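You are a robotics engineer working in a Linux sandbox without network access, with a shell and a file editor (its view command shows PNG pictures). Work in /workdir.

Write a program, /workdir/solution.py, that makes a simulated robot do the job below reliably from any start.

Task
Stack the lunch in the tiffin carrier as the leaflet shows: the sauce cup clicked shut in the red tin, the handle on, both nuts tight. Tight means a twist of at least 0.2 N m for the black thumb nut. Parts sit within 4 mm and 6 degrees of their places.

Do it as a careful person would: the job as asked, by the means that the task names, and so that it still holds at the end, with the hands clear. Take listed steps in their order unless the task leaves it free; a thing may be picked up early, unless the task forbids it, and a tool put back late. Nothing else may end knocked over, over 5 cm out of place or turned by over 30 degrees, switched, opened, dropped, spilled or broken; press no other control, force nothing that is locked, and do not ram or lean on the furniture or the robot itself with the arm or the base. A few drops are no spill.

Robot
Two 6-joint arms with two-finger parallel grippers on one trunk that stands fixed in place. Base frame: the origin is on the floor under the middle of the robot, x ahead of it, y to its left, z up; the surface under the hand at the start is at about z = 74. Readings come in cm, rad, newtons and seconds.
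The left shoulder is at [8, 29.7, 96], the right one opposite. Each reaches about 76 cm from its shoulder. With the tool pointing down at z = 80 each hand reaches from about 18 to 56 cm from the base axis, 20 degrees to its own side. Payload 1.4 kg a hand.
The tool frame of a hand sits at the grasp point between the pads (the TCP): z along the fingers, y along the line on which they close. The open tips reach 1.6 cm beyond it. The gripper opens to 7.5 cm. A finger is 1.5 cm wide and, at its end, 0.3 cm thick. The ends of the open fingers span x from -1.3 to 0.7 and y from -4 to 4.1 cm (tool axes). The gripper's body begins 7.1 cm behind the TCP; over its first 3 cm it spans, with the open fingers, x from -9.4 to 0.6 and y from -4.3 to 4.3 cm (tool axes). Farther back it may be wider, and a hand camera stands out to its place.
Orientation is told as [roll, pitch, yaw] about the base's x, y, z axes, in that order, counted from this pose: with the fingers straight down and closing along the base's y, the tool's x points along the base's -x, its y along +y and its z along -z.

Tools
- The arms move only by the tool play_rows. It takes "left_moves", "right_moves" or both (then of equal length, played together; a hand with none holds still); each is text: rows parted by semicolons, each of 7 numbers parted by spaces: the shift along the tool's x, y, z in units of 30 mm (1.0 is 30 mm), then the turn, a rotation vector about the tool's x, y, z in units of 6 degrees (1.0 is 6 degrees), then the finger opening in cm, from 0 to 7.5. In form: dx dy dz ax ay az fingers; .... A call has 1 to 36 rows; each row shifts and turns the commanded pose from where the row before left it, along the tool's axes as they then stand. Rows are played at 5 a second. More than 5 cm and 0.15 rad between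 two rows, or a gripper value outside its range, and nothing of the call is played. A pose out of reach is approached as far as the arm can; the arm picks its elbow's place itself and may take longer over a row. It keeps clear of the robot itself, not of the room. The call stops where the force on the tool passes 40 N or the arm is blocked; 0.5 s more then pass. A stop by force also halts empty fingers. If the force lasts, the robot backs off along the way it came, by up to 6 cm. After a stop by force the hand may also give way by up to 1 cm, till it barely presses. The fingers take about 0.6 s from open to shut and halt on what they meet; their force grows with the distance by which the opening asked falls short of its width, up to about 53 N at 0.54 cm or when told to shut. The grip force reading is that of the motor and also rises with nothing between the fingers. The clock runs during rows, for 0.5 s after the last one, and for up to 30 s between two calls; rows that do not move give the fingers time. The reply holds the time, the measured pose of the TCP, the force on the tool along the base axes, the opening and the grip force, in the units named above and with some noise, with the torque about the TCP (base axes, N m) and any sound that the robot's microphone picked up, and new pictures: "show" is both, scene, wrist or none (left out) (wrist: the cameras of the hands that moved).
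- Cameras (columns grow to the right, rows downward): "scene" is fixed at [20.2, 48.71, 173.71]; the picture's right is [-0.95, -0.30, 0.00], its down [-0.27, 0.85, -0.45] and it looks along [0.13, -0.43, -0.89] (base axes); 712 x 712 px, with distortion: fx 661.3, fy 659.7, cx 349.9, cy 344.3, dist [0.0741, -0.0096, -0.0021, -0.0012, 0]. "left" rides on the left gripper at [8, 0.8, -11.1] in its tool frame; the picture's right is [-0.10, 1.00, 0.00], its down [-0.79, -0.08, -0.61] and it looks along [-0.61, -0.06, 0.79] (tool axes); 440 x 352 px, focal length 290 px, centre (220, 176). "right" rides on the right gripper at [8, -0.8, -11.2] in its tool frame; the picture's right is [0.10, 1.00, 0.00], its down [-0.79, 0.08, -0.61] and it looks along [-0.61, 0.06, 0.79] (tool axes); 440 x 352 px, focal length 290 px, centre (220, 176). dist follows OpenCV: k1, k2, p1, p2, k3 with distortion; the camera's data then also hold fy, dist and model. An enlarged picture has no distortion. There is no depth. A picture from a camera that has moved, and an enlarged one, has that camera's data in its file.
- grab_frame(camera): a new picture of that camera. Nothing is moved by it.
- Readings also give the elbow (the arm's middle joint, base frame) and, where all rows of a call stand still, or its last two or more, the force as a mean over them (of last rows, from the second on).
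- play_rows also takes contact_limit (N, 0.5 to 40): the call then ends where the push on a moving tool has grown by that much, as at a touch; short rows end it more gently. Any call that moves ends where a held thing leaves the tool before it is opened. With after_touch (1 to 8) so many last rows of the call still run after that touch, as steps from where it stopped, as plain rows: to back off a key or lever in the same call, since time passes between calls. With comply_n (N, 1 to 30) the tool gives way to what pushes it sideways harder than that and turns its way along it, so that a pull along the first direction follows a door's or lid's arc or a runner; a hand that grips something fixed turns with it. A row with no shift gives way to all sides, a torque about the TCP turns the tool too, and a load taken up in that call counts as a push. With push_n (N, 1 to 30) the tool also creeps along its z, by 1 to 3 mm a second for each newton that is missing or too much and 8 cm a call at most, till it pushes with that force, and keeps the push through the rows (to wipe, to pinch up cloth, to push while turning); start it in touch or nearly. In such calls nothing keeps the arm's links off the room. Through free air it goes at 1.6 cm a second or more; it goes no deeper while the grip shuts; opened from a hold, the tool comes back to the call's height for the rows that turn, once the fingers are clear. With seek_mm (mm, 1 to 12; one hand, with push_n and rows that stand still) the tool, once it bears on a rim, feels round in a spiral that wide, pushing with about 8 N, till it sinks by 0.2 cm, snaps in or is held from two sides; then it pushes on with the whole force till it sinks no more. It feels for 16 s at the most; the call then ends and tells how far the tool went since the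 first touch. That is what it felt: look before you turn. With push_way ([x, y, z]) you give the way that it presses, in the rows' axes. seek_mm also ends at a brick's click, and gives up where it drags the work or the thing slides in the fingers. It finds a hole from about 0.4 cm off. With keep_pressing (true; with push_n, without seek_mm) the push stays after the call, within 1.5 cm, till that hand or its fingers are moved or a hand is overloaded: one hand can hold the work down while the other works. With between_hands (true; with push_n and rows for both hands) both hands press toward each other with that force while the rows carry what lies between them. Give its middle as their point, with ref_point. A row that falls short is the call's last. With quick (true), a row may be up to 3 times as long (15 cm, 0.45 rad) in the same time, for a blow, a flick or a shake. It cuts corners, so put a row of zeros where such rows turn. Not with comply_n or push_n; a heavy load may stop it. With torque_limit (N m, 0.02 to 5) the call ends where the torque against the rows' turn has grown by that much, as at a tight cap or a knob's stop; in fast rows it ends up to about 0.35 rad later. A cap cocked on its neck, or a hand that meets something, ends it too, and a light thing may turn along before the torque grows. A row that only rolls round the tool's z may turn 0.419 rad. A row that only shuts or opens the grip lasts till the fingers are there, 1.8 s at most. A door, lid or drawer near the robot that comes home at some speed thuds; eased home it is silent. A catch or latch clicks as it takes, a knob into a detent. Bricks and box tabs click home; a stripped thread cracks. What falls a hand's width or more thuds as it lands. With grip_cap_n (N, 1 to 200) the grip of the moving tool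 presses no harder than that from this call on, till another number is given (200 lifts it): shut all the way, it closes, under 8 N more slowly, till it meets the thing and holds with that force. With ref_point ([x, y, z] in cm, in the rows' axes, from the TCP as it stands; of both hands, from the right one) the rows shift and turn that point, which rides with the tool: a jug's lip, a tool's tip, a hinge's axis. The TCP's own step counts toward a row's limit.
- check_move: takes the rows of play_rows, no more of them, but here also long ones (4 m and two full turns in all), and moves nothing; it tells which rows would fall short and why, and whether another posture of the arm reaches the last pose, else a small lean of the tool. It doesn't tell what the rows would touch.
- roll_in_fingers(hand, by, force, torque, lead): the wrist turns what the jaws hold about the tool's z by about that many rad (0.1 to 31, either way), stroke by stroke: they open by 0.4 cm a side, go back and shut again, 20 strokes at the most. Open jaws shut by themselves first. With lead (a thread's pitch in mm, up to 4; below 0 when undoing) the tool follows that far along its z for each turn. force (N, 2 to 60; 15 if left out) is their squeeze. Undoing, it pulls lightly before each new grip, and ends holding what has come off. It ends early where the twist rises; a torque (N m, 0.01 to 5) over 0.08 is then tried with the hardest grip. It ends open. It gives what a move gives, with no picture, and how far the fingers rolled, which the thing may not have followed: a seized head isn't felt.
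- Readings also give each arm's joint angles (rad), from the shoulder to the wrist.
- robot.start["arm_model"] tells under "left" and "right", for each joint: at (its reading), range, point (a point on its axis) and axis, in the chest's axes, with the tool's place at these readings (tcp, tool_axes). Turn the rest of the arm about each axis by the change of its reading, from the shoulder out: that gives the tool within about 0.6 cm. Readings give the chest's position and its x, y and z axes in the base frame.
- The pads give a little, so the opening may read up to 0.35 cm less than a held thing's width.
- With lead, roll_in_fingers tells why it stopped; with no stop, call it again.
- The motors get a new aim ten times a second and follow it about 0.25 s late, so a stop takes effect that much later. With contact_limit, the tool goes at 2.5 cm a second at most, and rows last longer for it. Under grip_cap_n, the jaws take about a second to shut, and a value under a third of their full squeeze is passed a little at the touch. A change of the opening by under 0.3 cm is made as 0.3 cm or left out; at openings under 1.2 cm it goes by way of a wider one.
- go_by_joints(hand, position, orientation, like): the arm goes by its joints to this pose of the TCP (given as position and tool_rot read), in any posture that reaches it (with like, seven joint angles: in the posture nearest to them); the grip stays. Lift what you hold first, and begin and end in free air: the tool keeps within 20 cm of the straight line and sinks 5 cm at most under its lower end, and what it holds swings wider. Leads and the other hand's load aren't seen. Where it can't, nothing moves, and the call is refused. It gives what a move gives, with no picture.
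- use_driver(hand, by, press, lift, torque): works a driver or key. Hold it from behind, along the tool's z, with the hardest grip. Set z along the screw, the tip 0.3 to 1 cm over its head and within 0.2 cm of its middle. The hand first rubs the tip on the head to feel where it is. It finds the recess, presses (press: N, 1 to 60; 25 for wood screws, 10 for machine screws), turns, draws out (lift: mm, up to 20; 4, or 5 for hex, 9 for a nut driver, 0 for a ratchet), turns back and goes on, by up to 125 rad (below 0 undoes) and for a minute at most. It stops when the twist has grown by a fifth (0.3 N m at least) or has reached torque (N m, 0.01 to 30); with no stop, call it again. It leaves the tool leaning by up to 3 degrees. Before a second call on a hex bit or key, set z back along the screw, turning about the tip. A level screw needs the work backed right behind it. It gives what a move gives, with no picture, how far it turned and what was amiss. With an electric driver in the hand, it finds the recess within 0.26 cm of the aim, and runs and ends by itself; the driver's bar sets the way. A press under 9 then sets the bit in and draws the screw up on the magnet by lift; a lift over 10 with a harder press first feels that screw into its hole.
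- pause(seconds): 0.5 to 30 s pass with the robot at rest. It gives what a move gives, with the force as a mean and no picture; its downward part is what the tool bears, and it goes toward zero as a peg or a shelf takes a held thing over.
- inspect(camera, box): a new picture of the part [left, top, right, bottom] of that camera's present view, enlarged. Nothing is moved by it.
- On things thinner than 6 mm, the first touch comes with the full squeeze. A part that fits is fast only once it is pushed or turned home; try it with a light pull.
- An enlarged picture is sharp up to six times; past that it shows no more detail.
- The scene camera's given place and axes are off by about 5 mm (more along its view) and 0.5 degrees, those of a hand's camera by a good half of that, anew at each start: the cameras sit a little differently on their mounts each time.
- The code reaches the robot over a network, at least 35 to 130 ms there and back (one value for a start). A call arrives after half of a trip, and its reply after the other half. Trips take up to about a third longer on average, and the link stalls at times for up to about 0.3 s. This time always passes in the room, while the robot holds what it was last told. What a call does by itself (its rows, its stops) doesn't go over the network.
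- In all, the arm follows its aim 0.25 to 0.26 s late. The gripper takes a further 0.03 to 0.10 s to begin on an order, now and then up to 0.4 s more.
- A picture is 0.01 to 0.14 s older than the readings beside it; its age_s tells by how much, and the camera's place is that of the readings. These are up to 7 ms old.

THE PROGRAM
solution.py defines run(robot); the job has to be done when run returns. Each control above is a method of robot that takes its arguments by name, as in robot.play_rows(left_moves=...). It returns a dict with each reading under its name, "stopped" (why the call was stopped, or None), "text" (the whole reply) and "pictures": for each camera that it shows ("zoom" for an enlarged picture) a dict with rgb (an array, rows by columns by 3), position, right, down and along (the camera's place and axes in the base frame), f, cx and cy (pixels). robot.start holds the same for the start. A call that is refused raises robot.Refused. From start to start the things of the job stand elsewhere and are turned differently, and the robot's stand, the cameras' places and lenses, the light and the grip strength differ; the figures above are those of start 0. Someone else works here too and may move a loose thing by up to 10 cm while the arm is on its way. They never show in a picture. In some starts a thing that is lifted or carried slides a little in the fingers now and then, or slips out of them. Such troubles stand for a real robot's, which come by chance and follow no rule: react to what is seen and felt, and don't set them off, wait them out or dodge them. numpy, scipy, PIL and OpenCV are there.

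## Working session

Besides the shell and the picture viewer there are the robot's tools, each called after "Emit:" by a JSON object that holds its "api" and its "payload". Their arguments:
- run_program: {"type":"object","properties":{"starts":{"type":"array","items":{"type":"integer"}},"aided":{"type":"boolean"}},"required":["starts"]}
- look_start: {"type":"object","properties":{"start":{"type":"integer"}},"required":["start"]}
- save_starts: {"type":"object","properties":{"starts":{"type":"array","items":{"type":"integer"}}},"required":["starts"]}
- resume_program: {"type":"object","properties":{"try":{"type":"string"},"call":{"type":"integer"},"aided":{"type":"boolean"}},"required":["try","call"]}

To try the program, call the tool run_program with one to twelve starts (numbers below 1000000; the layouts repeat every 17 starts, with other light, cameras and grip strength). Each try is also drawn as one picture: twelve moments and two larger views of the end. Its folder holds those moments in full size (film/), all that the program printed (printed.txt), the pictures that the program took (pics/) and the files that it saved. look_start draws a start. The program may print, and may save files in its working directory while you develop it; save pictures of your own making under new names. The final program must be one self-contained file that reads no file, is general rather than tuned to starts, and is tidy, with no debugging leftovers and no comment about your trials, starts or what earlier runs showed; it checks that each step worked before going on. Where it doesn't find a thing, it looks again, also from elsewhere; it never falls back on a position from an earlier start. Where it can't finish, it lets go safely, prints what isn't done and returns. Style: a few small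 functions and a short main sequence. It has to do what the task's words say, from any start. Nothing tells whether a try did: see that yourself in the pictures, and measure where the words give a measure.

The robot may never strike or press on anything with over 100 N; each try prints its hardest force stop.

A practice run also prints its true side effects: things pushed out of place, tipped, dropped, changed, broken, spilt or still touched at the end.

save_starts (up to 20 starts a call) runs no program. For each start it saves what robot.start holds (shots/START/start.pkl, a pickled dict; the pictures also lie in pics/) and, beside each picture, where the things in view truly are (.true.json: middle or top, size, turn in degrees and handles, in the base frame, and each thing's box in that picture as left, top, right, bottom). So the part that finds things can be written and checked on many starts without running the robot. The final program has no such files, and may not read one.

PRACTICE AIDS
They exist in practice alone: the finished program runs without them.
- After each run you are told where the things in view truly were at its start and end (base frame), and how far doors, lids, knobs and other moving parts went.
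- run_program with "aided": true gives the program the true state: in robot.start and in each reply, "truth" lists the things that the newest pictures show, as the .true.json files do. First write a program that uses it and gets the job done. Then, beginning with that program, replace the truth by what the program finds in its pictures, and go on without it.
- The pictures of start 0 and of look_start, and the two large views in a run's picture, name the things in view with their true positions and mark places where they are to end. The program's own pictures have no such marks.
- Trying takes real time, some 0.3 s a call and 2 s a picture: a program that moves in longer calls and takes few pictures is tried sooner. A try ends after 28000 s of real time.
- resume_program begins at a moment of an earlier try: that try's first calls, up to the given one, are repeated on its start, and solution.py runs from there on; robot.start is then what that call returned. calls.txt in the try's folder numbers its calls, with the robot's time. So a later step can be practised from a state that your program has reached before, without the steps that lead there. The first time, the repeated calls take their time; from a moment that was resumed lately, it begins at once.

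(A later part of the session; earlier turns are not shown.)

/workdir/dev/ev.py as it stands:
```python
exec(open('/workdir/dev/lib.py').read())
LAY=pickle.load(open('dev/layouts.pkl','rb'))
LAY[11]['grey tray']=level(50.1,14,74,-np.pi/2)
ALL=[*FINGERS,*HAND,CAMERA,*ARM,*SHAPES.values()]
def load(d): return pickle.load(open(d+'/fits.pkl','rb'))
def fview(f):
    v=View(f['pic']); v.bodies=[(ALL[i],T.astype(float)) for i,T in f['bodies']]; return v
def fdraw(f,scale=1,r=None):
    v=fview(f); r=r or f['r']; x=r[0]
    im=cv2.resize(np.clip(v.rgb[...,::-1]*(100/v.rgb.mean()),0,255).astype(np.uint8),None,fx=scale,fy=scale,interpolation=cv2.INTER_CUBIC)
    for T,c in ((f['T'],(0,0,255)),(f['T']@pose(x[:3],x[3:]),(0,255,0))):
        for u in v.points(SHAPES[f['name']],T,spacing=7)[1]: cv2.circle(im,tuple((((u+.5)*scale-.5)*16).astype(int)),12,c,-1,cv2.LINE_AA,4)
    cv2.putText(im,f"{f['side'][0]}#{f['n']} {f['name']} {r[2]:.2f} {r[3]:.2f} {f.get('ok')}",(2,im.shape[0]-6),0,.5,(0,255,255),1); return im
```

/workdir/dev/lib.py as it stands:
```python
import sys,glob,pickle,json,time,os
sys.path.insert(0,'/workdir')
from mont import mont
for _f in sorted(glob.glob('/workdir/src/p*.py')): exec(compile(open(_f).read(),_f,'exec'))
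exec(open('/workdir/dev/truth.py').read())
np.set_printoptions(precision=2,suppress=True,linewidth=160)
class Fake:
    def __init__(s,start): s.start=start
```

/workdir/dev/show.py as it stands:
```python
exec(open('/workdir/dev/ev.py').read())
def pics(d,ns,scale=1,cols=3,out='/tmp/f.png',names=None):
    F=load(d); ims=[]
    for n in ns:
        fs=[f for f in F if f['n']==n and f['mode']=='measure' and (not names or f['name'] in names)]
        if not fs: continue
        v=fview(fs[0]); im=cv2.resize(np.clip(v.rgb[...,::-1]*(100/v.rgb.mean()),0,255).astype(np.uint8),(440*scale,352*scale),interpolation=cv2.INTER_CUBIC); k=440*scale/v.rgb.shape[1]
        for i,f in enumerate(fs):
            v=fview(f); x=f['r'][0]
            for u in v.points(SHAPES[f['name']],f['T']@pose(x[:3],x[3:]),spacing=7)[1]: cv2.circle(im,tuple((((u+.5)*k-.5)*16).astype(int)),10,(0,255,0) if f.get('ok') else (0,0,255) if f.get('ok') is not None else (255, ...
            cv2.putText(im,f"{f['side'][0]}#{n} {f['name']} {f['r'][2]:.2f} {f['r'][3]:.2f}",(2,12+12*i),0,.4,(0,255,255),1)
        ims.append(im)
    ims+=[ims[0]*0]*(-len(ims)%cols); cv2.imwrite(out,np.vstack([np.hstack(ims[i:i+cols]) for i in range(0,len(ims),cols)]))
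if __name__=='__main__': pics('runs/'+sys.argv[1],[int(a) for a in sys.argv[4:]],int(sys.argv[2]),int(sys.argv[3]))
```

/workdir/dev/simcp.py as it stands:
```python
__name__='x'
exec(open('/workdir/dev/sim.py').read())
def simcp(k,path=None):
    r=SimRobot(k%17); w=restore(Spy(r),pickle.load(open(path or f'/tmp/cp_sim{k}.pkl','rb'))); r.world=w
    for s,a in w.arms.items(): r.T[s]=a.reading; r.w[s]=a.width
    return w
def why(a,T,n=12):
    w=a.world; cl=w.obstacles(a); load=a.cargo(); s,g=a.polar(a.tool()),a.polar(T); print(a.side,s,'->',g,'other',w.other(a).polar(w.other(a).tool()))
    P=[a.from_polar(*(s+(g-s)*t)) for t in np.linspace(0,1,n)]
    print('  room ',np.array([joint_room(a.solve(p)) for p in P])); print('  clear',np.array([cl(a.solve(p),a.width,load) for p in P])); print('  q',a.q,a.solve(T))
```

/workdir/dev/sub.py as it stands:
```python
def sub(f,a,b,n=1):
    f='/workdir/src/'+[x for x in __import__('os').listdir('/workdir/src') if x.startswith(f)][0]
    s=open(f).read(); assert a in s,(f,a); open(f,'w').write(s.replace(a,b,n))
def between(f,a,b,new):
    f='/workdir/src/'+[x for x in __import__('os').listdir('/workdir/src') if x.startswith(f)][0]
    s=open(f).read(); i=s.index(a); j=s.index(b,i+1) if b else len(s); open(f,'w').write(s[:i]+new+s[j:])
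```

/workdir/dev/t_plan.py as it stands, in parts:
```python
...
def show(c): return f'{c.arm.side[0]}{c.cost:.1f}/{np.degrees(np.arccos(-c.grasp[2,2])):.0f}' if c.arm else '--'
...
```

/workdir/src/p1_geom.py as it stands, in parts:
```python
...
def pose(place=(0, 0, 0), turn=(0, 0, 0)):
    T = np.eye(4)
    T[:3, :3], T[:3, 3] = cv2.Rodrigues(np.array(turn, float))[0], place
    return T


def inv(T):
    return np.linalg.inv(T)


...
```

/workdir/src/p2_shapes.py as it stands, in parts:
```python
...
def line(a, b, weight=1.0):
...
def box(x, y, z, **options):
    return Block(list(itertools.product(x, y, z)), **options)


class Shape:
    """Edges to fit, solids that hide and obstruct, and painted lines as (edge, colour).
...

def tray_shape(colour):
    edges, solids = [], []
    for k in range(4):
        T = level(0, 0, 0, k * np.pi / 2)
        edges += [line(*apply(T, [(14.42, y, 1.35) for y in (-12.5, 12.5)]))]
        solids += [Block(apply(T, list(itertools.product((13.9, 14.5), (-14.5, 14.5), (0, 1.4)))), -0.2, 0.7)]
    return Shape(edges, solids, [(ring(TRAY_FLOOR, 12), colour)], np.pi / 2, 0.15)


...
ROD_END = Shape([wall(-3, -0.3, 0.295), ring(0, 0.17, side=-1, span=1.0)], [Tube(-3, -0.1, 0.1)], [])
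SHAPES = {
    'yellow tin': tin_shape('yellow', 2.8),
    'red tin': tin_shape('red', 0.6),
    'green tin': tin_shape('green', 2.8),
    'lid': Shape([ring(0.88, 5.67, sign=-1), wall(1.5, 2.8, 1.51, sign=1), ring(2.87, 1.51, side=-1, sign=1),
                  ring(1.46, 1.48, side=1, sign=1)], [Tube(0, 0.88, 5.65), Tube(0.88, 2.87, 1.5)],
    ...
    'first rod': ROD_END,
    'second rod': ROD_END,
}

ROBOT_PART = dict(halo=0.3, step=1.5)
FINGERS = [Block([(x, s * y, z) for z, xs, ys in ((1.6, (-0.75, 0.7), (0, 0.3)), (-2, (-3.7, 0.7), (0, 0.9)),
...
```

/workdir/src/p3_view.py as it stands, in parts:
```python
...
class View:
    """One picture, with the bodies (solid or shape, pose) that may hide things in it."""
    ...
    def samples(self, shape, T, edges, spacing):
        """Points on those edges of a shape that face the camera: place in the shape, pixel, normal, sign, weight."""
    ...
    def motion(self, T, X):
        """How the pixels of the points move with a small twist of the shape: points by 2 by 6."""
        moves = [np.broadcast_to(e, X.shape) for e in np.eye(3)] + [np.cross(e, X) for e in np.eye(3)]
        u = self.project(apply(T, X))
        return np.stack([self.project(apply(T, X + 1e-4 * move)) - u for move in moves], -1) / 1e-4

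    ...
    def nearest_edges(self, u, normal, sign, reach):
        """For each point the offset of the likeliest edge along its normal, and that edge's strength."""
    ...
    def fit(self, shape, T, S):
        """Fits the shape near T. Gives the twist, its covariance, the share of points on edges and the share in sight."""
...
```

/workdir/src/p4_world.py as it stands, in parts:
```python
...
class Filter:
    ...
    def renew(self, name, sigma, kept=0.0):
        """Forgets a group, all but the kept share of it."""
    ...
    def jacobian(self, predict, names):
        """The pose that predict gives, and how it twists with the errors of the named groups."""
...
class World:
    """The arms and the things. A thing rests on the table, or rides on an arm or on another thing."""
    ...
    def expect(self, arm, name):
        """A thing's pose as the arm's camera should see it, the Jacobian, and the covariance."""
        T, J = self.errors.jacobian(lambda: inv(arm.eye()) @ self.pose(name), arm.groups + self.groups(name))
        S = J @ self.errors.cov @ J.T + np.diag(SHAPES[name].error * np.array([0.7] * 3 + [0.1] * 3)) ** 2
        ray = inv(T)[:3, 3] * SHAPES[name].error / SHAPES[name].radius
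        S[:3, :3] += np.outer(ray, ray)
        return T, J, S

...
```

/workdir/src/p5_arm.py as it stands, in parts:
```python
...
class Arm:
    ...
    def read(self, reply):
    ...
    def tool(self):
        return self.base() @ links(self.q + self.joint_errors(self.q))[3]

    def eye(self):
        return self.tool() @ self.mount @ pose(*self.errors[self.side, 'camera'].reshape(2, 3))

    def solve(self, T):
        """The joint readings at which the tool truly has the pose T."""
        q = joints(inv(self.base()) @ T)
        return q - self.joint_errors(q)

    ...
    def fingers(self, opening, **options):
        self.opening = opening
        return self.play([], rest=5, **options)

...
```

View /tmp/f.png

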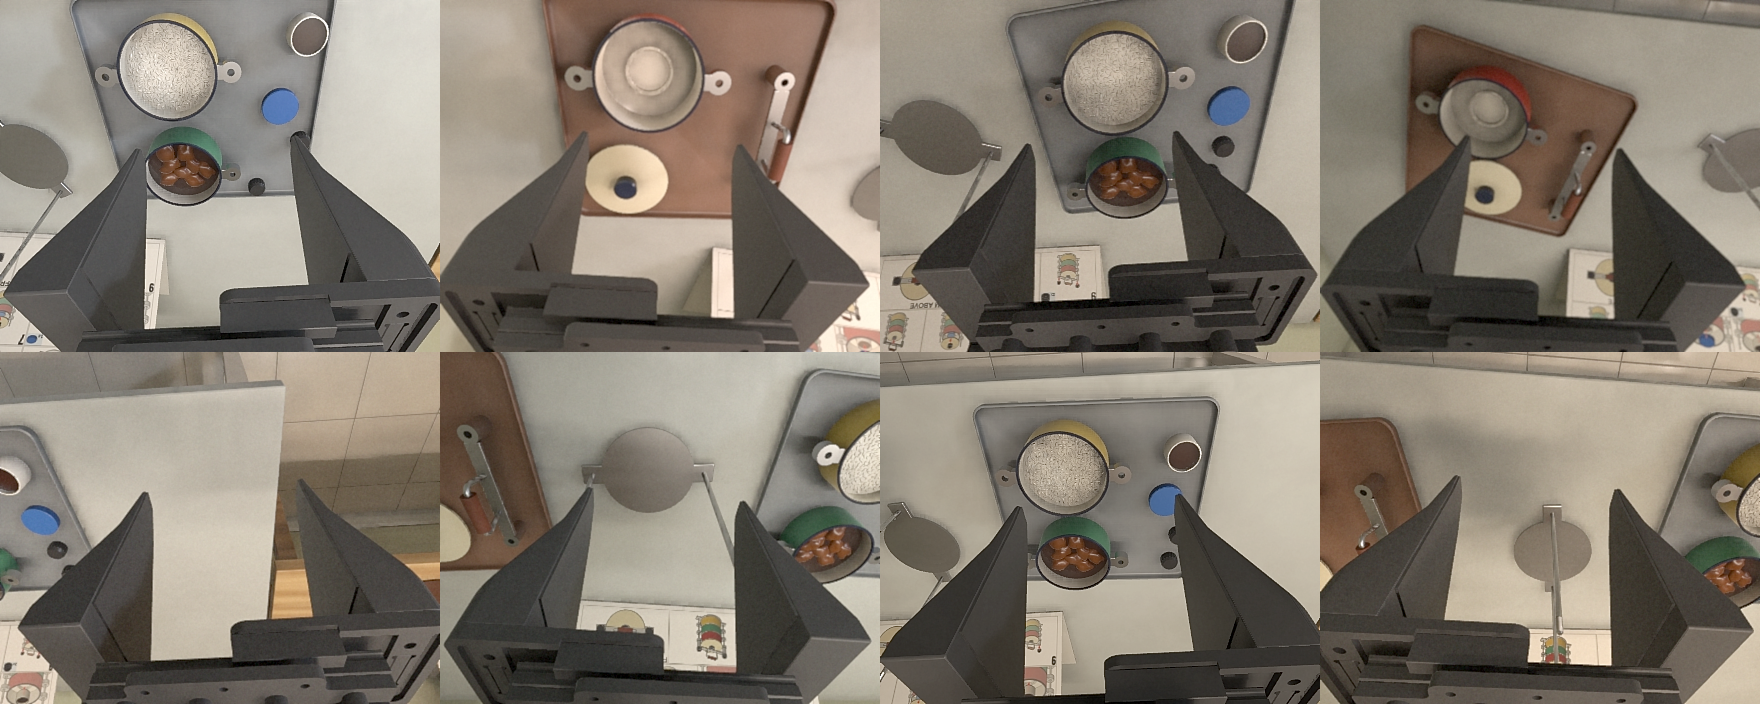

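Emit:
{"api": "save_starts", "payload": {"starts": [900001,900002,900003,900004,900005,900006,900007,900008,900009,900010,900011,900012,900013,900014,900015,900016,900017,900018,900019,900020]}}

```text
shots/900001: start.pkl, pics/000_scene.true.json, pics/000_right.true.json, pics/000_left.true.json
shots/900002: start.pkl, pics/000_scene.true.json, pics/000_right.true.json, pics/000_left.true.json
shots/900003: start.pkl, pics/000_scene.true.json, pics/000_right.true.json, pics/000_left.true.json
shots/900004: start.pkl, pics/000_scene.true.json, pics/000_right.true.json, pics/000_left.true.json
shots/900005: start.pkl, pics/000_scene.true.json, pics/000_right.true.json, pics/000_left.true.json
shots/900006: start.pkl, pics/000_scene.true.json, pics/000_right.true.json, pics/000_left.true.json
shots/900007: start.pkl, pics/000_scene.true.json, pics/000_right.true.json, pics/000_left.true.json
shots/900008: start.pkl, pics/000_scene.true.json, pics/000_right.true.json, pics/000_left.true.json
shots/900009: start.pkl, pics/000_scene.true.json, pics/000_right.true.json, pics/000_left.true.json
shots/900010: start.pkl, pics/000_scene.true.json, pics/000_right.true.json, pics/000_left.true.json
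shots/900011: start.pkl, pics/000_scene.true.json, pics/000_right.true.json, pics/000_left.true.json
shots/900012: start.pkl, pics/000_scene.true.json, pics/000_right.true.json, pics/000_left.true.json
shots/900013: start.pkl, pics/000_scene.true.json, pics/000_right.true.json, pics/000_left.true.json
shots/900014: start.pkl, pics/000_scene.true.json, pics/000_right.true.json, pics/000_left.true.json
shots/900015: start.pkl, pics/000_scene.true.json, pics/000_right.true.json, pics/000_left.true.json
shots/900016: start.pkl, pics/000_scene.true.json, pics/000_right.true.json, pics/000_left.true.json
shots/900017: start.pkl, pics/000_scene.true.json, pics/000_right.true.json, pics/000_left.true.json
shots/900018: start.pkl, pics/000_scene.true.json, pics/000_right.true.json, pics/000_left.true.json
shots/900019: start.pkl, pics/000_scene.true.json, pics/000_right.true.json, pics/000_left.true.json
shots/900020: start.pkl, pics/000_scene.true.json, pics/000_right.true.json, pics/000_left.true.json
```

Emit:
{"api": "save_starts", "payload": {"starts": [900021,900022,900023,900024,900025,900026,900027,900028,900029,900030,900031,900032,900033,900034,900035,900036,900037,900038,900039,900040]}}

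```text
shots/900021: start.pkl, pics/000_scene.true.json, pics/000_right.true.json, pics/000_left.true.json
shots/900022: start.pkl, pics/000_scene.true.json, pics/000_right.true.json, pics/000_left.true.json
shots/900023: start.pkl, pics/000_scene.true.json, pics/000_right.true.json, pics/000_left.true.json
shots/900024: start.pkl, pics/000_scene.true.json, pics/000_right.true.json, pics/000_left.true.json
shots/900025: start.pkl, pics/000_scene.true.json, pics/000_right.true.json, pics/000_left.true.json
shots/900026: start.pkl, pics/000_scene.true.json, pics/000_right.true.json, pics/000_left.true.json
shots/900027: start.pkl, pics/000_scene.true.json, pics/000_right.true.json, pics/000_left.true.json
shots/900028: start.pkl, pics/000_scene.true.json, pics/000_right.true.json, pics/000_left.true.json
shots/900029: start.pkl, pics/000_scene.true.json, pics/000_right.true.json, pics/000_left.true.json
shots/900030: start.pkl, pics/000_scene.true.json, pics/000_right.true.json, pics/000_left.true.json
shots/900031: start.pkl, pics/000_scene.true.json, pics/000_right.true.json, pics/000_left.true.json
shots/900032: start.pkl, pics/000_scene.true.json, pics/000_right.true.json, pics/000_left.true.json
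shots/900033: start.pkl, pics/000_scene.true.json, pics/000_right.true.json, pics/000_left.true.json
shots/900034: start.pkl, pics/000_scene.true.json, pics/000_right.true.json, pics/000_left.true.json
shots/900035: start.pkl, pics/000_scene.true.json, pics/000_right.true.json, pics/000_left.true.json
shots/900036: start.pkl, pics/000_scene.true.json, pics/000_right.true.json, pics/000_left.true.json
shots/900037: start.pkl, pics/000_scene.true.json, pics/000_right.true.json, pics/000_left.true.json
shots/900038: start.pkl, pics/000_scene.true.json, pics/000_right.true.json, pics/000_left.true.json
shots/900039: start.pkl, pics/000_scene.true.json, pics/000_right.true.json, pics/000_left.true.json
shots/900040: start.pkl, pics/000_scene.true.json, pics/000_right.true.json, pics/000_left.true.json
```

```bash
cd /workdir && cat > dev/fingers.py <<'E'
exec(open('/workdir/dev/ev.py').read())
def model(p):
    t0,t1,b0,b1=p
    edges=[]
    for s in (-1,1):
        edges+=[line((0.65,s*(3.75+t0),1.3),(0.65,s*(3.75+t1),-1.5)), line((b0,s*3.75,1.0),(b1,s*3.75,-3.0))]
    return Shape(edges,[box((-0.6,0.6),(-3.7,3.7),(-4,-3.9))],[])
data=[]
for d in sorted(glob.glob('shots/*')):
    st=pickle.load(open(d+'/start.pkl','rb')); w=World(Fake(st))
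    for s,a in w.arms.items(): data.append((w,a,View(st['pictures'][s])))
def prep(w,a):
    T,J=w.errors.jacobian(lambda: inv(a.eye())@a.tool(),a.groups); return T,J@w.errors.cov@J.T+1e-8*np.eye(6)
P=[prep(w,a) for w,a,v in data]
p=np.array([.33,.85,-1.0,-4.6])
for it in range(5):
    sh=model(p); H=np.zeros((4,4)); g=np.zeros(4); X6=[]; hs=[]; R=[]
    for (w,a,v),(T,S) in zip(data,P):
        x,C,hits,share=v.fit(sh,T,S); hs.append(hits); at=T@pose(x[:3],x[3:]); X6.append(x)
        X,u,n,sg,wt=v.samples(sh,at,sh.edges,4); off,stren=v.nearest_edges(u,n,sg,3); J=np.einsum('ni,nik->nk',n,v.motion(at,X)); off0=off; off=off+J@x
        D=[]
        for k in range(4):
            q=p.copy(); q[k]+=1e-4; X2=v.samples(model(q),at,model(q).edges,4)[1]; D.append(((X2-u)*n).sum(1)/1e-4 if len(X2)==len(u) else 0*off)
        D=np.array(D).T; W=np.minimum(stren/.4,1)/(1+(off0/.6)**2)/.4**2
        A=np.linalg.inv(np.diag(1/W)+J@S@J.T); H+=D.T@A@D; g+=D.T@A@off; R.append(np.median(np.abs(off0)))
    p=p+np.linalg.solve(H,g); X6=np.array(X6); tip=X6[:,:3]+np.cross(X6[:,3:],[0,0,1.6])
    print(p.round(3),'+-',np.sqrt(np.diag(np.linalg.inv(H))).round(3),'hits',np.percentile(hs,[0,10,50]).round(2),'res',np.median(R).round(2),'mean L',tip[::2].mean(0),'R',tip[1::2].mean(0),'sd',tip.std(0),np.degrees(X6[:,3:].std(0)))
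print(np.abs(tip).max(0))
ims=[]
for i in list(np.argsort(hs)[:3])+[0,1,2]:
    v=data[i][2]; at=P[i][0]@pose(X6[i][:3],X6[i][3:]); im=cv2.resize(np.clip(v.rgb[110:260,100:340,::-1]*1.3,0,255).astype(np.uint8),None,fx=3,fy=3,interpolation=cv2.INTER_CUBIC)
    for u in v.samples(sh,at,sh.edges,4)[1]: cv2.circle(im,tuple((((u-[100,110]+.5)*3-.5)*16).astype(int)),14,(0,255,0),-1,cv2.LINE_AA,4)
    ims.append(im)
cv2.imwrite('/tmp/f.png',np.vstack([np.hstack(ims[i:i+2]) for i in (0,2,4)]))
E
time python3 dev/fingers.py
```

```text
[ 0.23  0.77 -0.96 -4.13] +- [0.01 0.01 0.02 0.02] hits [0.64 0.68 0.73] res 0.37 mean L [-0.1  -0.02 -0.25] R [-0.08 -0.01 -0.22] sd [0.22 0.18 0.22] [0.05 0.06 0.07]
[ 0.21  0.73 -1.1  -3.81] +- [0.01 0.01 0.02 0.02] hits [0.7  0.76 0.82] res 0.26 mean L [-0.03 -0.02 -0.07] R [-0.02 -0.01 -0.03] sd [0.22 0.18 0.24] [0.06 0.05 0.05]
[ 0.18  0.7  -1.17 -3.79] +- [0.01 0.01 0.02 0.02] hits [0.86 0.96 0.99] res 0.16 mean L [ 0.   -0.03 -0.03] R [ 0.01 -0.01  0.  ] sd [0.22 0.18 0.25] [0.12 0.07 0.09]
[ 0.18  0.69 -1.19 -3.79] +- [0.01 0.01 0.02 0.02] hits [0.86 0.96 1.  ] res 0.14 mean L [ 0.03 -0.03 -0.02] R [ 0.04 -0.01  0.02] sd [0.22 0.18 0.25] [0.15 0.07 0.1 ]
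[nan nan nan nan] +- [nan nan nan nan] hits [0.85 0.96 0.99] res 0.13 mean L [ 0.04 -0.03 -0.02] R [ 0.05 -0.01  0.02] sd [0.22 0.18 0.25] [0.15 0.07 0.1 ]
[0.67 0.57 0.82]/workdir/dev/fingers.py:25: RuntimeWarning: divide by zero encountered in divide
  A=np.linalg.inv(np.diag(1/W)+J@S@J.T); H+=D.T@A@D; g+=D.T@A@off; R.append(np.median(np.abs(off0)))

real	0m19.331s
user	0m35.029s
sys	0m1.210s
```

View /tmp/f.png

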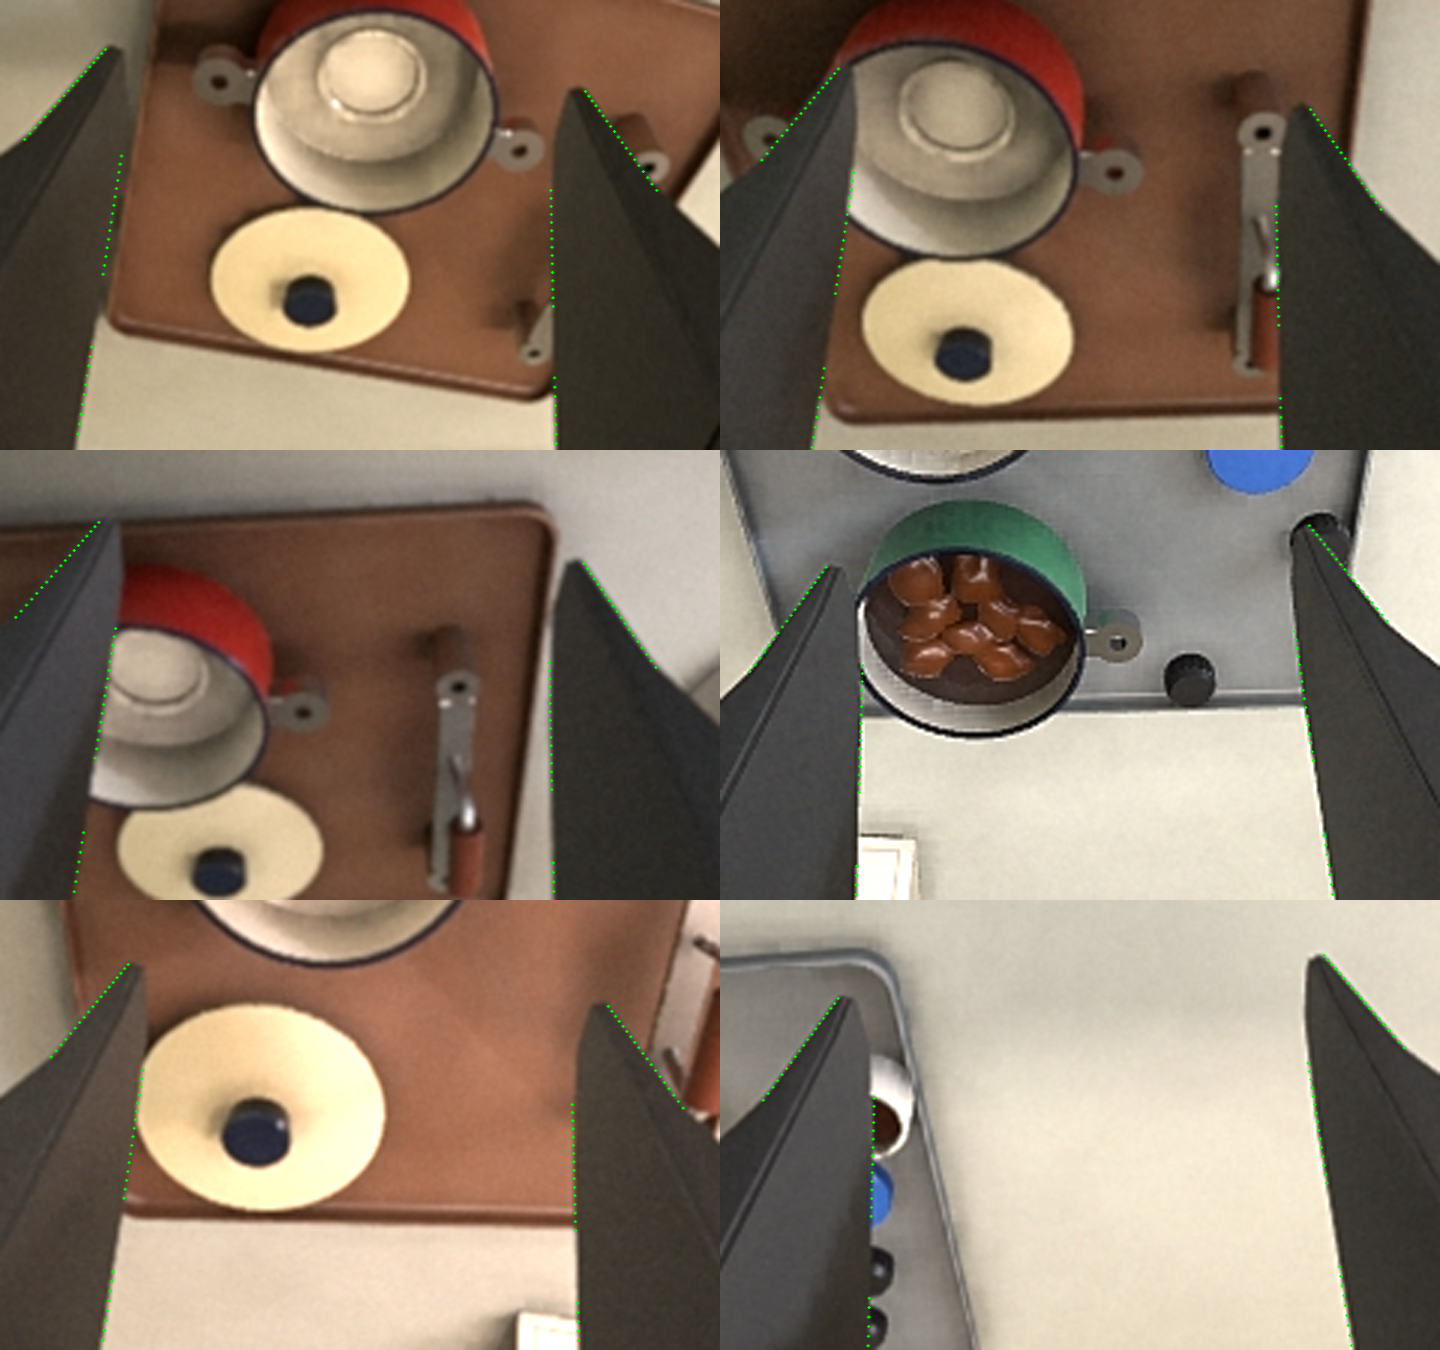

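```bash
cd /workdir && python3 - <<'E'
s=open('dev/fingers.py').read()
s=s.replace("t0,t1,b0,b1=p","t0,t1,b0,b1,c0,c1,zt=p")
s=s.replace("line((b0,s*3.75,1.0),(b1,s*3.75,-3.0))]","line((b0,s*3.75,1.0),(b1,s*3.75,-3.0)),line((0.65,s*(3.75+c0),-2.3),(0.65,s*(3.75+c1),-4.5)),line((0.65,s*3.72,zt),(0.65,s*3.87,zt))]")
s=s.replace("box((-0.6,0.6),(-3.7,3.7),(-4,-3.9))","box((-0.6,0.6),(-3.7,3.7),(-24,-23.9))")
s=s.replace("p=np.array([.33,.85,-1.0,-4.6])","p=np.array([.18,.69,-1.19,-3.79,1.05,2.0,1.5])").replace("zeros((4,4))","zeros((7,7))").replace("zeros(4)","zeros(7)").replace("range(4)","range(7)").replace("np.minimum(stren/.4,1)","np.clip(stren/.4,1e-3,1)").replace("range(5)","range(7)")
s=s.replace("v.rgb[110:260,100:340","v.rgb[110:260,70:370").replace("[100,110]","[70,110]").replace("fx=3,fy=3","fx=2.5,fy=2.5").replace("+.5)*3-.5","+.5)*2.5-.5")
open('dev/fingers.py','w').write(s)
E
python3 dev/fingers.py
```

```text
[ 0.16  0.67 -1.21 -3.82  1.02  1.94  1.33] +- [0.01 0.01 0.02 0.02 0.01 0.01 0.03] hits [0.84 0.91 0.94] res 0.16 mean L [ 0.04 -0.02 -0.03] R [ 0.05 -0.02 -0.  ] sd [0.22 0.18 0.25] [0.12 0.1  0.08]
[ 0.15  0.66 -1.22 -3.83  1.01  1.94  1.23] +- [0.01 0.01 0.02 0.02 0.01 0.01 0.03] hits [0.9  0.92 0.95] res 0.14 mean L [ 0.06 -0.02 -0.03] R [ 0.07 -0.02 -0.  ] sd [0.22 0.18 0.25] [0.13 0.1  0.08]
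[ 0.15  0.66 -1.23 -3.83  1.01  1.93  1.2 ] +- [0.01 0.01 0.02 0.02 0.01 0.01 0.03] hits [0.9  0.96 0.99] res 0.13 mean L [ 0.07 -0.02 -0.03] R [ 0.08 -0.02  0.01] sd [0.22 0.18 0.25] [0.13 0.1  0.09]
[ 0.15  0.66 -1.23 -3.83  1.01  1.93  1.2 ] +- [0.01 0.01 0.02 0.02 0.01 0.01 0.03] hits [0.9  0.96 0.99] res 0.13 mean L [ 0.07 -0.02 -0.03] R [ 0.08 -0.02  0.01] sd [0.22 0.18 0.25] [0.13 0.1  0.09]
[ 0.15  0.66 -1.23 -3.83  1.01  1.93  1.2 ] +- [0.01 0.01 0.02 0.02 0.01 0.01 0.03] hits [0.9  0.96 0.99] res 0.13 mean L [ 0.07 -0.02 -0.03] R [ 0.08 -0.02  0.01] sd [0.22 0.18 0.25] [0.13 0.1  0.09]
[ 0.15  0.66 -1.23 -3.83  1.01  1.93  1.2 ] +- [0.01 0.01 0.02 0.02 0.01 0.01 0.03] hits [0.9  0.96 0.99] res 0.13 mean L [ 0.07 -0.02 -0.03] R [ 0.08 -0.02  0.01] sd [0.22 0.18 0.25] [0.13 0.1  0.09]
[ 0.15  0.66 -1.23 -3.83  1.01  1.93  1.2 ] +- [0.01 0.01 0.02 0.02 0.01 0.01 0.03] hits [0.9  0.96 0.99] res 0.13 mean L [ 0.07 -0.02 -0.03] R [ 0.08 -0.02  0.01] sd [0.22 0.18 0.25] [0.13 0.1  0.09]
[0.66 0.55 0.8 ]
```

View /tmp/f.png

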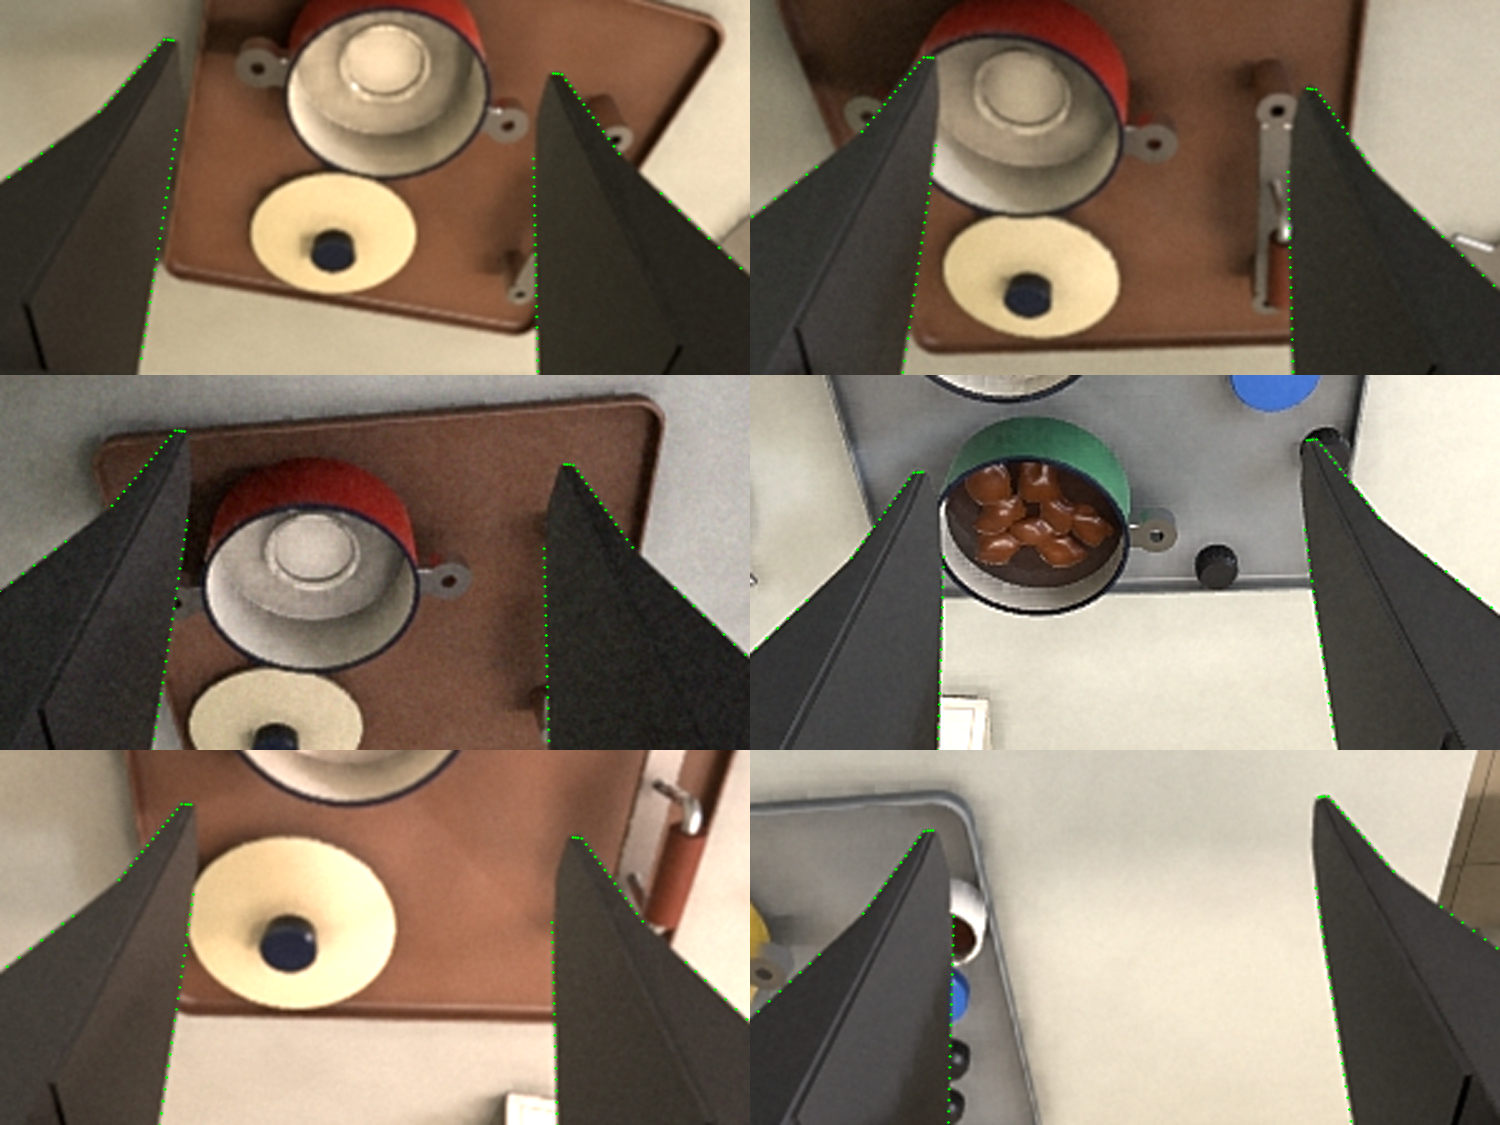

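```bash
cd /workdir && cat > /tmp/e.py <<'E'
exec(open('/workdir/dev/sub.py').read())
sub('p2',"def tray_shape(",'''def open_fingers_shape():
    """The outlines of the wide open fingers as the hand's camera sees them, in the tool's frame."""
    ends = [((0.72, 3.9, 1.3), (0.72, 4.41, -1.5)), ((0.72, 4.76, -2.3), (0.72, 5.68, -4.5)),
            ((-1.16, 3.75, 1.0), (-3.76, 3.75, -3.0)), ((0.72, 3.72, 1.2), (0.72, 3.87, 1.2))]
    return Shape([line(*np.multiply(pair, (1, s, 1))) for pair in ends for s in (-1, 1)],
                 [box((-0.1, 0.1), (-6, 6), (-4.5, 1.6), halo=-9)], [])


def tray_shape(''')
sub('p2',"    'second rod': ROD_END,\n","    'second rod': ROD_END,\n    'left': open_fingers_shape(),\n    'right': open_fingers_shape(),\n")
E
python3 /tmp/e.py
cat > /tmp/d.py <<'E'
exec(open('/workdir/dev/simcp.py').read())
exec(open('/workdir/src/p3_view.py').read())
for k in (51,52,54,55,60,66):
    F=load(f'runs/013_start{k}'); w=simcp(k,f'runs/013_start{k}/cp_nuts.pkl')
    for s,a in w.arms.items():
        pics={f['n']:f['pic'] for f in F if f['side']==s and f['call']<55 and f['pic']['f']<340}
        T=inv(a.mount); est=(a.mount@inv(a.eye())@a.tool()@pose((0,0,1.6)))[:3,3]-(0,0,1.6)
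        keep=w.errors.mean.copy(); w.errors.renew((s,'camera'),np.array([.25]*3+[.005]*3)); T,J,S=w.expect(a,s); out=[]
        for n,p in pics.items():
            x,C,h,sh=View(p).fit(SHAPES[s],T,S); out.append(np.r_[x[:3]+np.cross(x[3:],[0,0,1.6]),h])
        out=np.array(out); print(k,s[0],len(out),'tips',out.mean(0),'sd',out.std(0)[:3].round(3),'min hits',out[:,3].min().round(2),'filter',est,'diff',est-out.mean(0)[:3])
E
python3 /tmp/d.py
```

```text
51 l 12 tips [0.01 0.2  0.42 1.  ] sd [0.01 0.   0.01] min hits 0.98 filter [-0.15  0.17  0.42] diff [-0.16 -0.03  0.01]
51 r 5 tips [-0.03 -0.    0.2   1.  ] sd [0. 0. 0.] min hits 0.99 filter [-0.11 -0.01  0.4 ] diff [-0.07 -0.    0.2 ]
52 l 11 tips [-0.04  0.13 -0.18  0.98] sd [0. 0. 0.] min hits 0.96 filter [-0.2   0.04 -0.17] diff [-0.16 -0.09  0.01]
52 r 6 tips [ 0.01  0.01 -0.02  1.  ] sd [0. 0. 0.] min hits 1.0 filter [-0.09  0.03  0.03] diff [-0.1   0.02  0.06]
54 l 14 tips [-0.3   0.05  0.42  1.  ] sd [0.   0.   0.01] min hits 0.99 filter [-0.44  0.07  0.57] diff [-0.14  0.02  0.15]
54 r 9 tips [-0.03 -0.13 -0.19  1.  ] sd [0.01 0.   0.01] min hits 1.0 filter [-0.09 -0.12 -0.07] diff [-0.07  0.01  0.12]
55 l 7 tips [-0.11  0.14  0.19  1.  ] sd [0. 0. 0.] min hits 1.0 filter [-0.26  0.07  0.21] diff [-0.16 -0.07  0.02]
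55 r 7 tips [ 0.14 -0.   -0.07  0.97] sd [0.   0.   0.03] min hits 0.93 filter [0.03 0.04 0.12] diff [-0.1   0.04  0.19]
60 l 7 tips [-0.2  -0.09 -0.21  1.  ] sd [0. 0. 0.] min hits 0.99 filter [-0.3  -0.16  0.03] diff [-0.1  -0.08  0.23]
60 r 8 tips [-0.11 -0.1   0.11  0.9 ] sd [0.04 0.22 0.02] min hits 0.3 filter [-0.21 -0.12  0.21] diff [-0.1  -0.02  0.1 ]
66 l 11 tips [-0.05 -0.08  0.41  1.  ] sd [0.   0.   0.01] min hits 0.99 filter [-0.3  -0.01  0.27] diff [-0.25  0.07 -0.14]
66 r 4 tips [ 0.14  0.02 -0.05  1.  ] sd [0. 0. 0.] min hits 0.99 filter [0.07 0.07 0.11] diff [-0.08  0.05  0.15]
```

```bash
cd /workdir && tail -14 runs/013_start53/log.txt | cut -c1-170; echo; tail -24 runs/013_start61/log.txt | cut -c1-170;  echo; tail -16 runs/013_start56/log.txt | cut -c1-170
```

```text
 229    move l by [ 0.05 -0.04  0.06] err [-0.09 -0.   -0.02] [0.1 0.1 0.1] F [-0.2, 0.7, -5.6] w 0.34
 230     see r#90 frame True hits 0.95 share 0.29 x [-0.01 -0.02 -0.03] [ 0.  -0.1 -0. ]
 230     see r#90 green tin True hits 0.85 share 0.90 x [ 0.01  0.1  -0.08] [0.  0.1 0. ]
 230     see r#90 yellow tin True hits 0.87 share 0.28 x [ 0.02  0.02 -0.02] [-0.  0. -0.]
 230     see r#90 first rod True hits 0.89 share 0.56 x [ 0.23 -1.83 -1.8 ] [-0.  0.  0.]
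 230     see r#90 second rod True hits 1.00 share 0.56 x [-0.59 -0.95 -0.94] [ 0.  0. -0.]
 231     see l#91 green tin True hits 0.92 share 0.47 x [-0.01  0.   -0.03] [-0.  -0.1 -0. ]
 231   observe left green tin -> (True,True)
 231   doubt 0.047
 231   miss green tin [ 33.3  -12.16  90.17]/-29 -> (0.087,0.063)
 232    move l by [ 0.06 -0.04 -0.45] err [ 0.07 -0.08  0.36] [-0.1 -0.3 -0. ] F [1.4, -2.0, -1.8] w 0.34
 232   lower left green tin [15.6 15.  14.2] -> False
 232 TROUBLE in seat_part: the green tin missed a rod
 232 CHECKPOINT trouble232

 251   doubt 0.063
 251   miss green tin [32.08  1.62 90.16]/74 -> (0.126,0.062)
 252    move l by [-0.05 -0.11  0.02] err [ 0.12 -0.06  0.  ] [-0.1  0.1  0. ] F [-2.3, 3.0, -4.9] w 0.35
 253    move l by [-0.12  0.06 -0.  ] err [ 0.04 -0.06 -0.02] [-0.   0.1 -0.1] F [3.8, -2.6, -1.4] w 0.35
 254    move l by [-0.04  0.06  0.02] err [-0.12  0.06 -0.02] [ 0.  -0.4 -0.1] F [3.5, -3.8, -3.1] w 0.35
 255    move l by [ 0.12 -0.06  0.02] err [-0.06 -0.09  0.01] [-0.   0.   0.2] F [-2.6, 4.2, -5.8] w 0.35
 256     see r#104 green tin True hits 0.84 share 0.92 x [ 0.11 -0.06  0.03] [-0.1 -0.   0.2]
 256     see r#104 second rod True hits 0.92 share 0.79 x [ 0.39  0.42 -0.3 ] [-0. -0.  0.]
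 257     see l#105 green tin False hits 0.29 share 0.81 x [-0.01  0.01 -0.02] [-0.   0.1 -0. ]
 257   observe left green tin -> (True,True)
 257   doubt 0.063
 257   miss green tin [32.07  1.61 90.16]/74 -> (0.046,0.048)
 258    move l by [-0.03  0.03 -0.53] err [ 0.05 -0.01 -0.02] [-0.  0. -0.] F [1.8, -4.2, 1.9] w 0.35
 259    move l by [-0.05  0.01 -0.58] err [ 0.04 -0.02  0.13] [-0.3  0.   0.2] F [0.0, -1.9, 2.3] w 0.35
 260    move l by [-0.04  0.02 -0.93] err [ 0.04 -0.06  0.17] [-0.3  0.1  0.3] F [-2.9, -0.3, 5.3] w 0.35
 260   lower left green tin [15.6 15.  14.2] -> True
 261     see r#106 frame True hits 0.61 share 0.16 x [ 0.   -0.06  0.12] [-0.  -0.  -0.2]
 261     see r#106 green tin False hits 0.28 share 0.90 x [0.15 0.02 0.03] [-2.2 -2.3 -0.1]
 261     see r#106 first rod False hits 0.30 share 1.00 x [-6.78 -4.01  2.92] [ 0.  -0.1 -0.2]
 261     see r#106 second rod False hits 0.54 share 1.00 x [-0.36 -0.36  0.31] [-0.   0.  -0.1]
 262     see l#107 green tin False hits 0.30 share 0.79 x [-0.06  0.06 -0.01] [-0.8 -3.9 -0.2]
 262   observe left green tin -> (False,True)
 262 TROUBLE in seat_part: the green tin missed a rod
 262 CHECKPOINT trouble262

 138 > fetch green tin
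 141   carry_to_seat green tin [53.06  2.44 74.36]/89 -> Carry(1.3 right tilt 0)
 141 > take right green tin [-4.07  3.5   4.95]/-135
 145    move r by [ 0.13 -0.23 -0.33] err [ 0.11  0.09 -0.02] [ 0.1  0.1 -0. ] F [-6.9, -5.4, -0.4] w 1.8
 146     see r#59 green tin True hits 0.82 share 0.91 x [-0.32 -0.07  0.02] [ 0.   0.1 -0.2]
 147    move r by [-0.03 -0.32 -2.5 ] err [-0.08  0.03 -0.18] [-0.3 -0.1 -0.2] F [3.8, 3.8, -0.3] w 1.8
 148     see r#60 green tin True hits 0.84 share 0.84 x [-0.01 -0.12  0.13] [-0.1 -0.1 -0. ]
 149    move r by [ 0.18 -0.02 -1.24] err [0.02 0.07 0.29] [ 0.1 -0.  -0.1] F [-0.4, 0.1, 1.8] w 1.8
 150    move r by [-0.02 -0.07 -0.29] err [-0.1  -0.17 -0.14] [-0.3  0.   0.1] F [2.8, 4.1, 4.8] w 1.8
 151    move r by [0.1  0.17 0.14] err [0.22 0.17 0.09] [ 0.4  0.  -0.1] F [-6.8, -6.0, 0.7] w 1.8
 152    move r by [-0.22 -0.17 -0.09] err [ 0.06  0.01 -0.04] [ 0.3 -0.  -0. ] F [-3.5, -3.3, -0.3] w 1.8
 153 > lift right green tin 4
 154   !! play_rows stopped in row 7 (right hand): the held thing left the tool; the commanded pose is now the measured one []
 154    move r by [0. 0. 4.] err [-0.15 -0.12 -0.29] [-0.3 -0.1  0.1] F [0.1, -0.5, -2.5] w 0.0
 154 TROUBLE in lift: the green tin has slipped
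 154 CHECKPOINT trouble154
```

```bash
cd /workdir && grep -n "red tin" runs/013_start59/log.txt | tail -60 | cut -c1-150 | head -40; python3 - <<'E'
exec(open('/workdir/dev/show.py').read().split("if __name__")[0])
pics('runs/013_start61',[103,104,105,106,107],1,3)
E
```

```text
384: 259     see r#105 red tin False hits 0.25 share 0.79 x [ 0.44 -0.15 -0.07] [ 2.  -8.6 -1.5]
385: 259   observe right red tin -> (False,False)
386: 259   miss red tin [32.95 -3.94 91.06]/-59 -> (0.066,0.020)
391: 264     see l#106 red tin False hits 0.96 share 0.92 x [1.31 0.81 0.37] [  9.7 -15.9  -1.4]
393: 265     see r#107 red tin False hits 0.23 share 0.80 x [ 0.08 -0.21 -0.32] [ 1.7 -6.2 -2. ]
394: 265   observe right red tin -> (False,False)
395: 265 > post_watcher right red tin
397: 268     see l#108 red tin True hits 0.94 share 0.90 x [1.1  0.71 0.16] [  9.3 -16.   -1.5]
398: 269     see r#109 red tin True hits 0.90 share 0.73 x [0.51 0.27 0.17] [ 0.3 -0.2 -0.1]
399: 269   observe right red tin -> (True,False)
400: 269   miss red tin [32.98 -3.93 91.06]/-59 -> (0.993,2.051)
406: 274     see l#110 red tin False hits 0.19 share 0.91 x [0.02 0.05 0.03] [ 0.   0.  -0.1]
407: 275     see r#111 red tin False hits 0.10 share 0.72 x [0. 0. 0.] [-0.  0.  0.]
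408: 275   observe right red tin -> (False,False)
409: 275 > post_watcher right red tin
410: 278     see l#112 red tin False hits 0.19 share 0.91 x [-0.27 -0.26  0.26] [ 0.5 -3.6 -0.9]
412: 279     see r#113 red tin False hits 0.15 share 0.74 x [ 0.08 -0.22  0.09] [-0.5 -2.9 -2.5]
413: 279   observe right red tin -> (False,False)
414: 279   miss red tin [32.98 -3.93 91.06]/-59 -> (0.032,0.059)
419: 284     see l#114 red tin False hits 0.15 share 0.92 x [-0.04  0.02  0.17] [-0.8 -2.3  0.5]
421: 285     see r#115 red tin False hits 0.17 share 0.73 x [ 0.24 -0.14  0.08] [-0.2 -3.8 -2.5]
422: 285   observe right red tin -> (False,False)
423: 285 > post_watcher right red tin
424: 288     see l#116 red tin False hits 0.31 share 0.86 x [-0.18  0.14 -0.32] [ 3.4 -5.5  0.6]
426: 289     see r#117 red tin False hits 0.17 share 0.74 x [ 0.28 -0.17  0.05] [-0.4 -3.9 -2.5]
427: 289   observe right red tin -> (False,True)
428: 289   miss red tin [32.85 -4.12 91.07]/-60 -> (0.317,0.016)
433: 294     see l#118 red tin False hits 0.29 share 0.92 x [-0.16  0.06 -0.41] [ 1.  -6.2 -1.5]
434: 295     see r#119 red tin False hits 0.24 share 0.77 x [-0.17 -0.44  0.07] [ 3.4 -8.3 -0.6]
435: 295   observe right red tin -> (False,False)
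436: 295 > post_watcher right red tin
437: 298     see l#120 red tin False hits 0.27 share 0.91 x [0.03 0.42 0.84] [ 0.1 -6.3  0.2]
439: 299     see r#121 red tin False hits 0.41 share 0.76 x [ 0.67  0.13 -0.23] [  7.2 -14.6   0.2]
440: 299   observe right red tin -> (False,False)
441: 299   miss red tin [32.85 -4.12 91.07]/-60 -> (0.107,0.031)
446: 304     see l#122 red tin False hits 0.30 share 0.92 x [ 0.85  0.24 -0.07] [ 5.7 -6.3 -1.6]
448: 305     see r#123 red tin False hits 0.29 share 0.77 x [ 0.03 -0.31 -0.13] [  4.4 -10.7   0.1]
449: 305   observe right red tin -> (False,False)
450: 305 > post_watcher right red tin
451: 308     see l#124 red tin False hits 0.57 share 0.81 x [ 1.13  0.69 -0.09] [  7.7 -13.5  -1.6]
```

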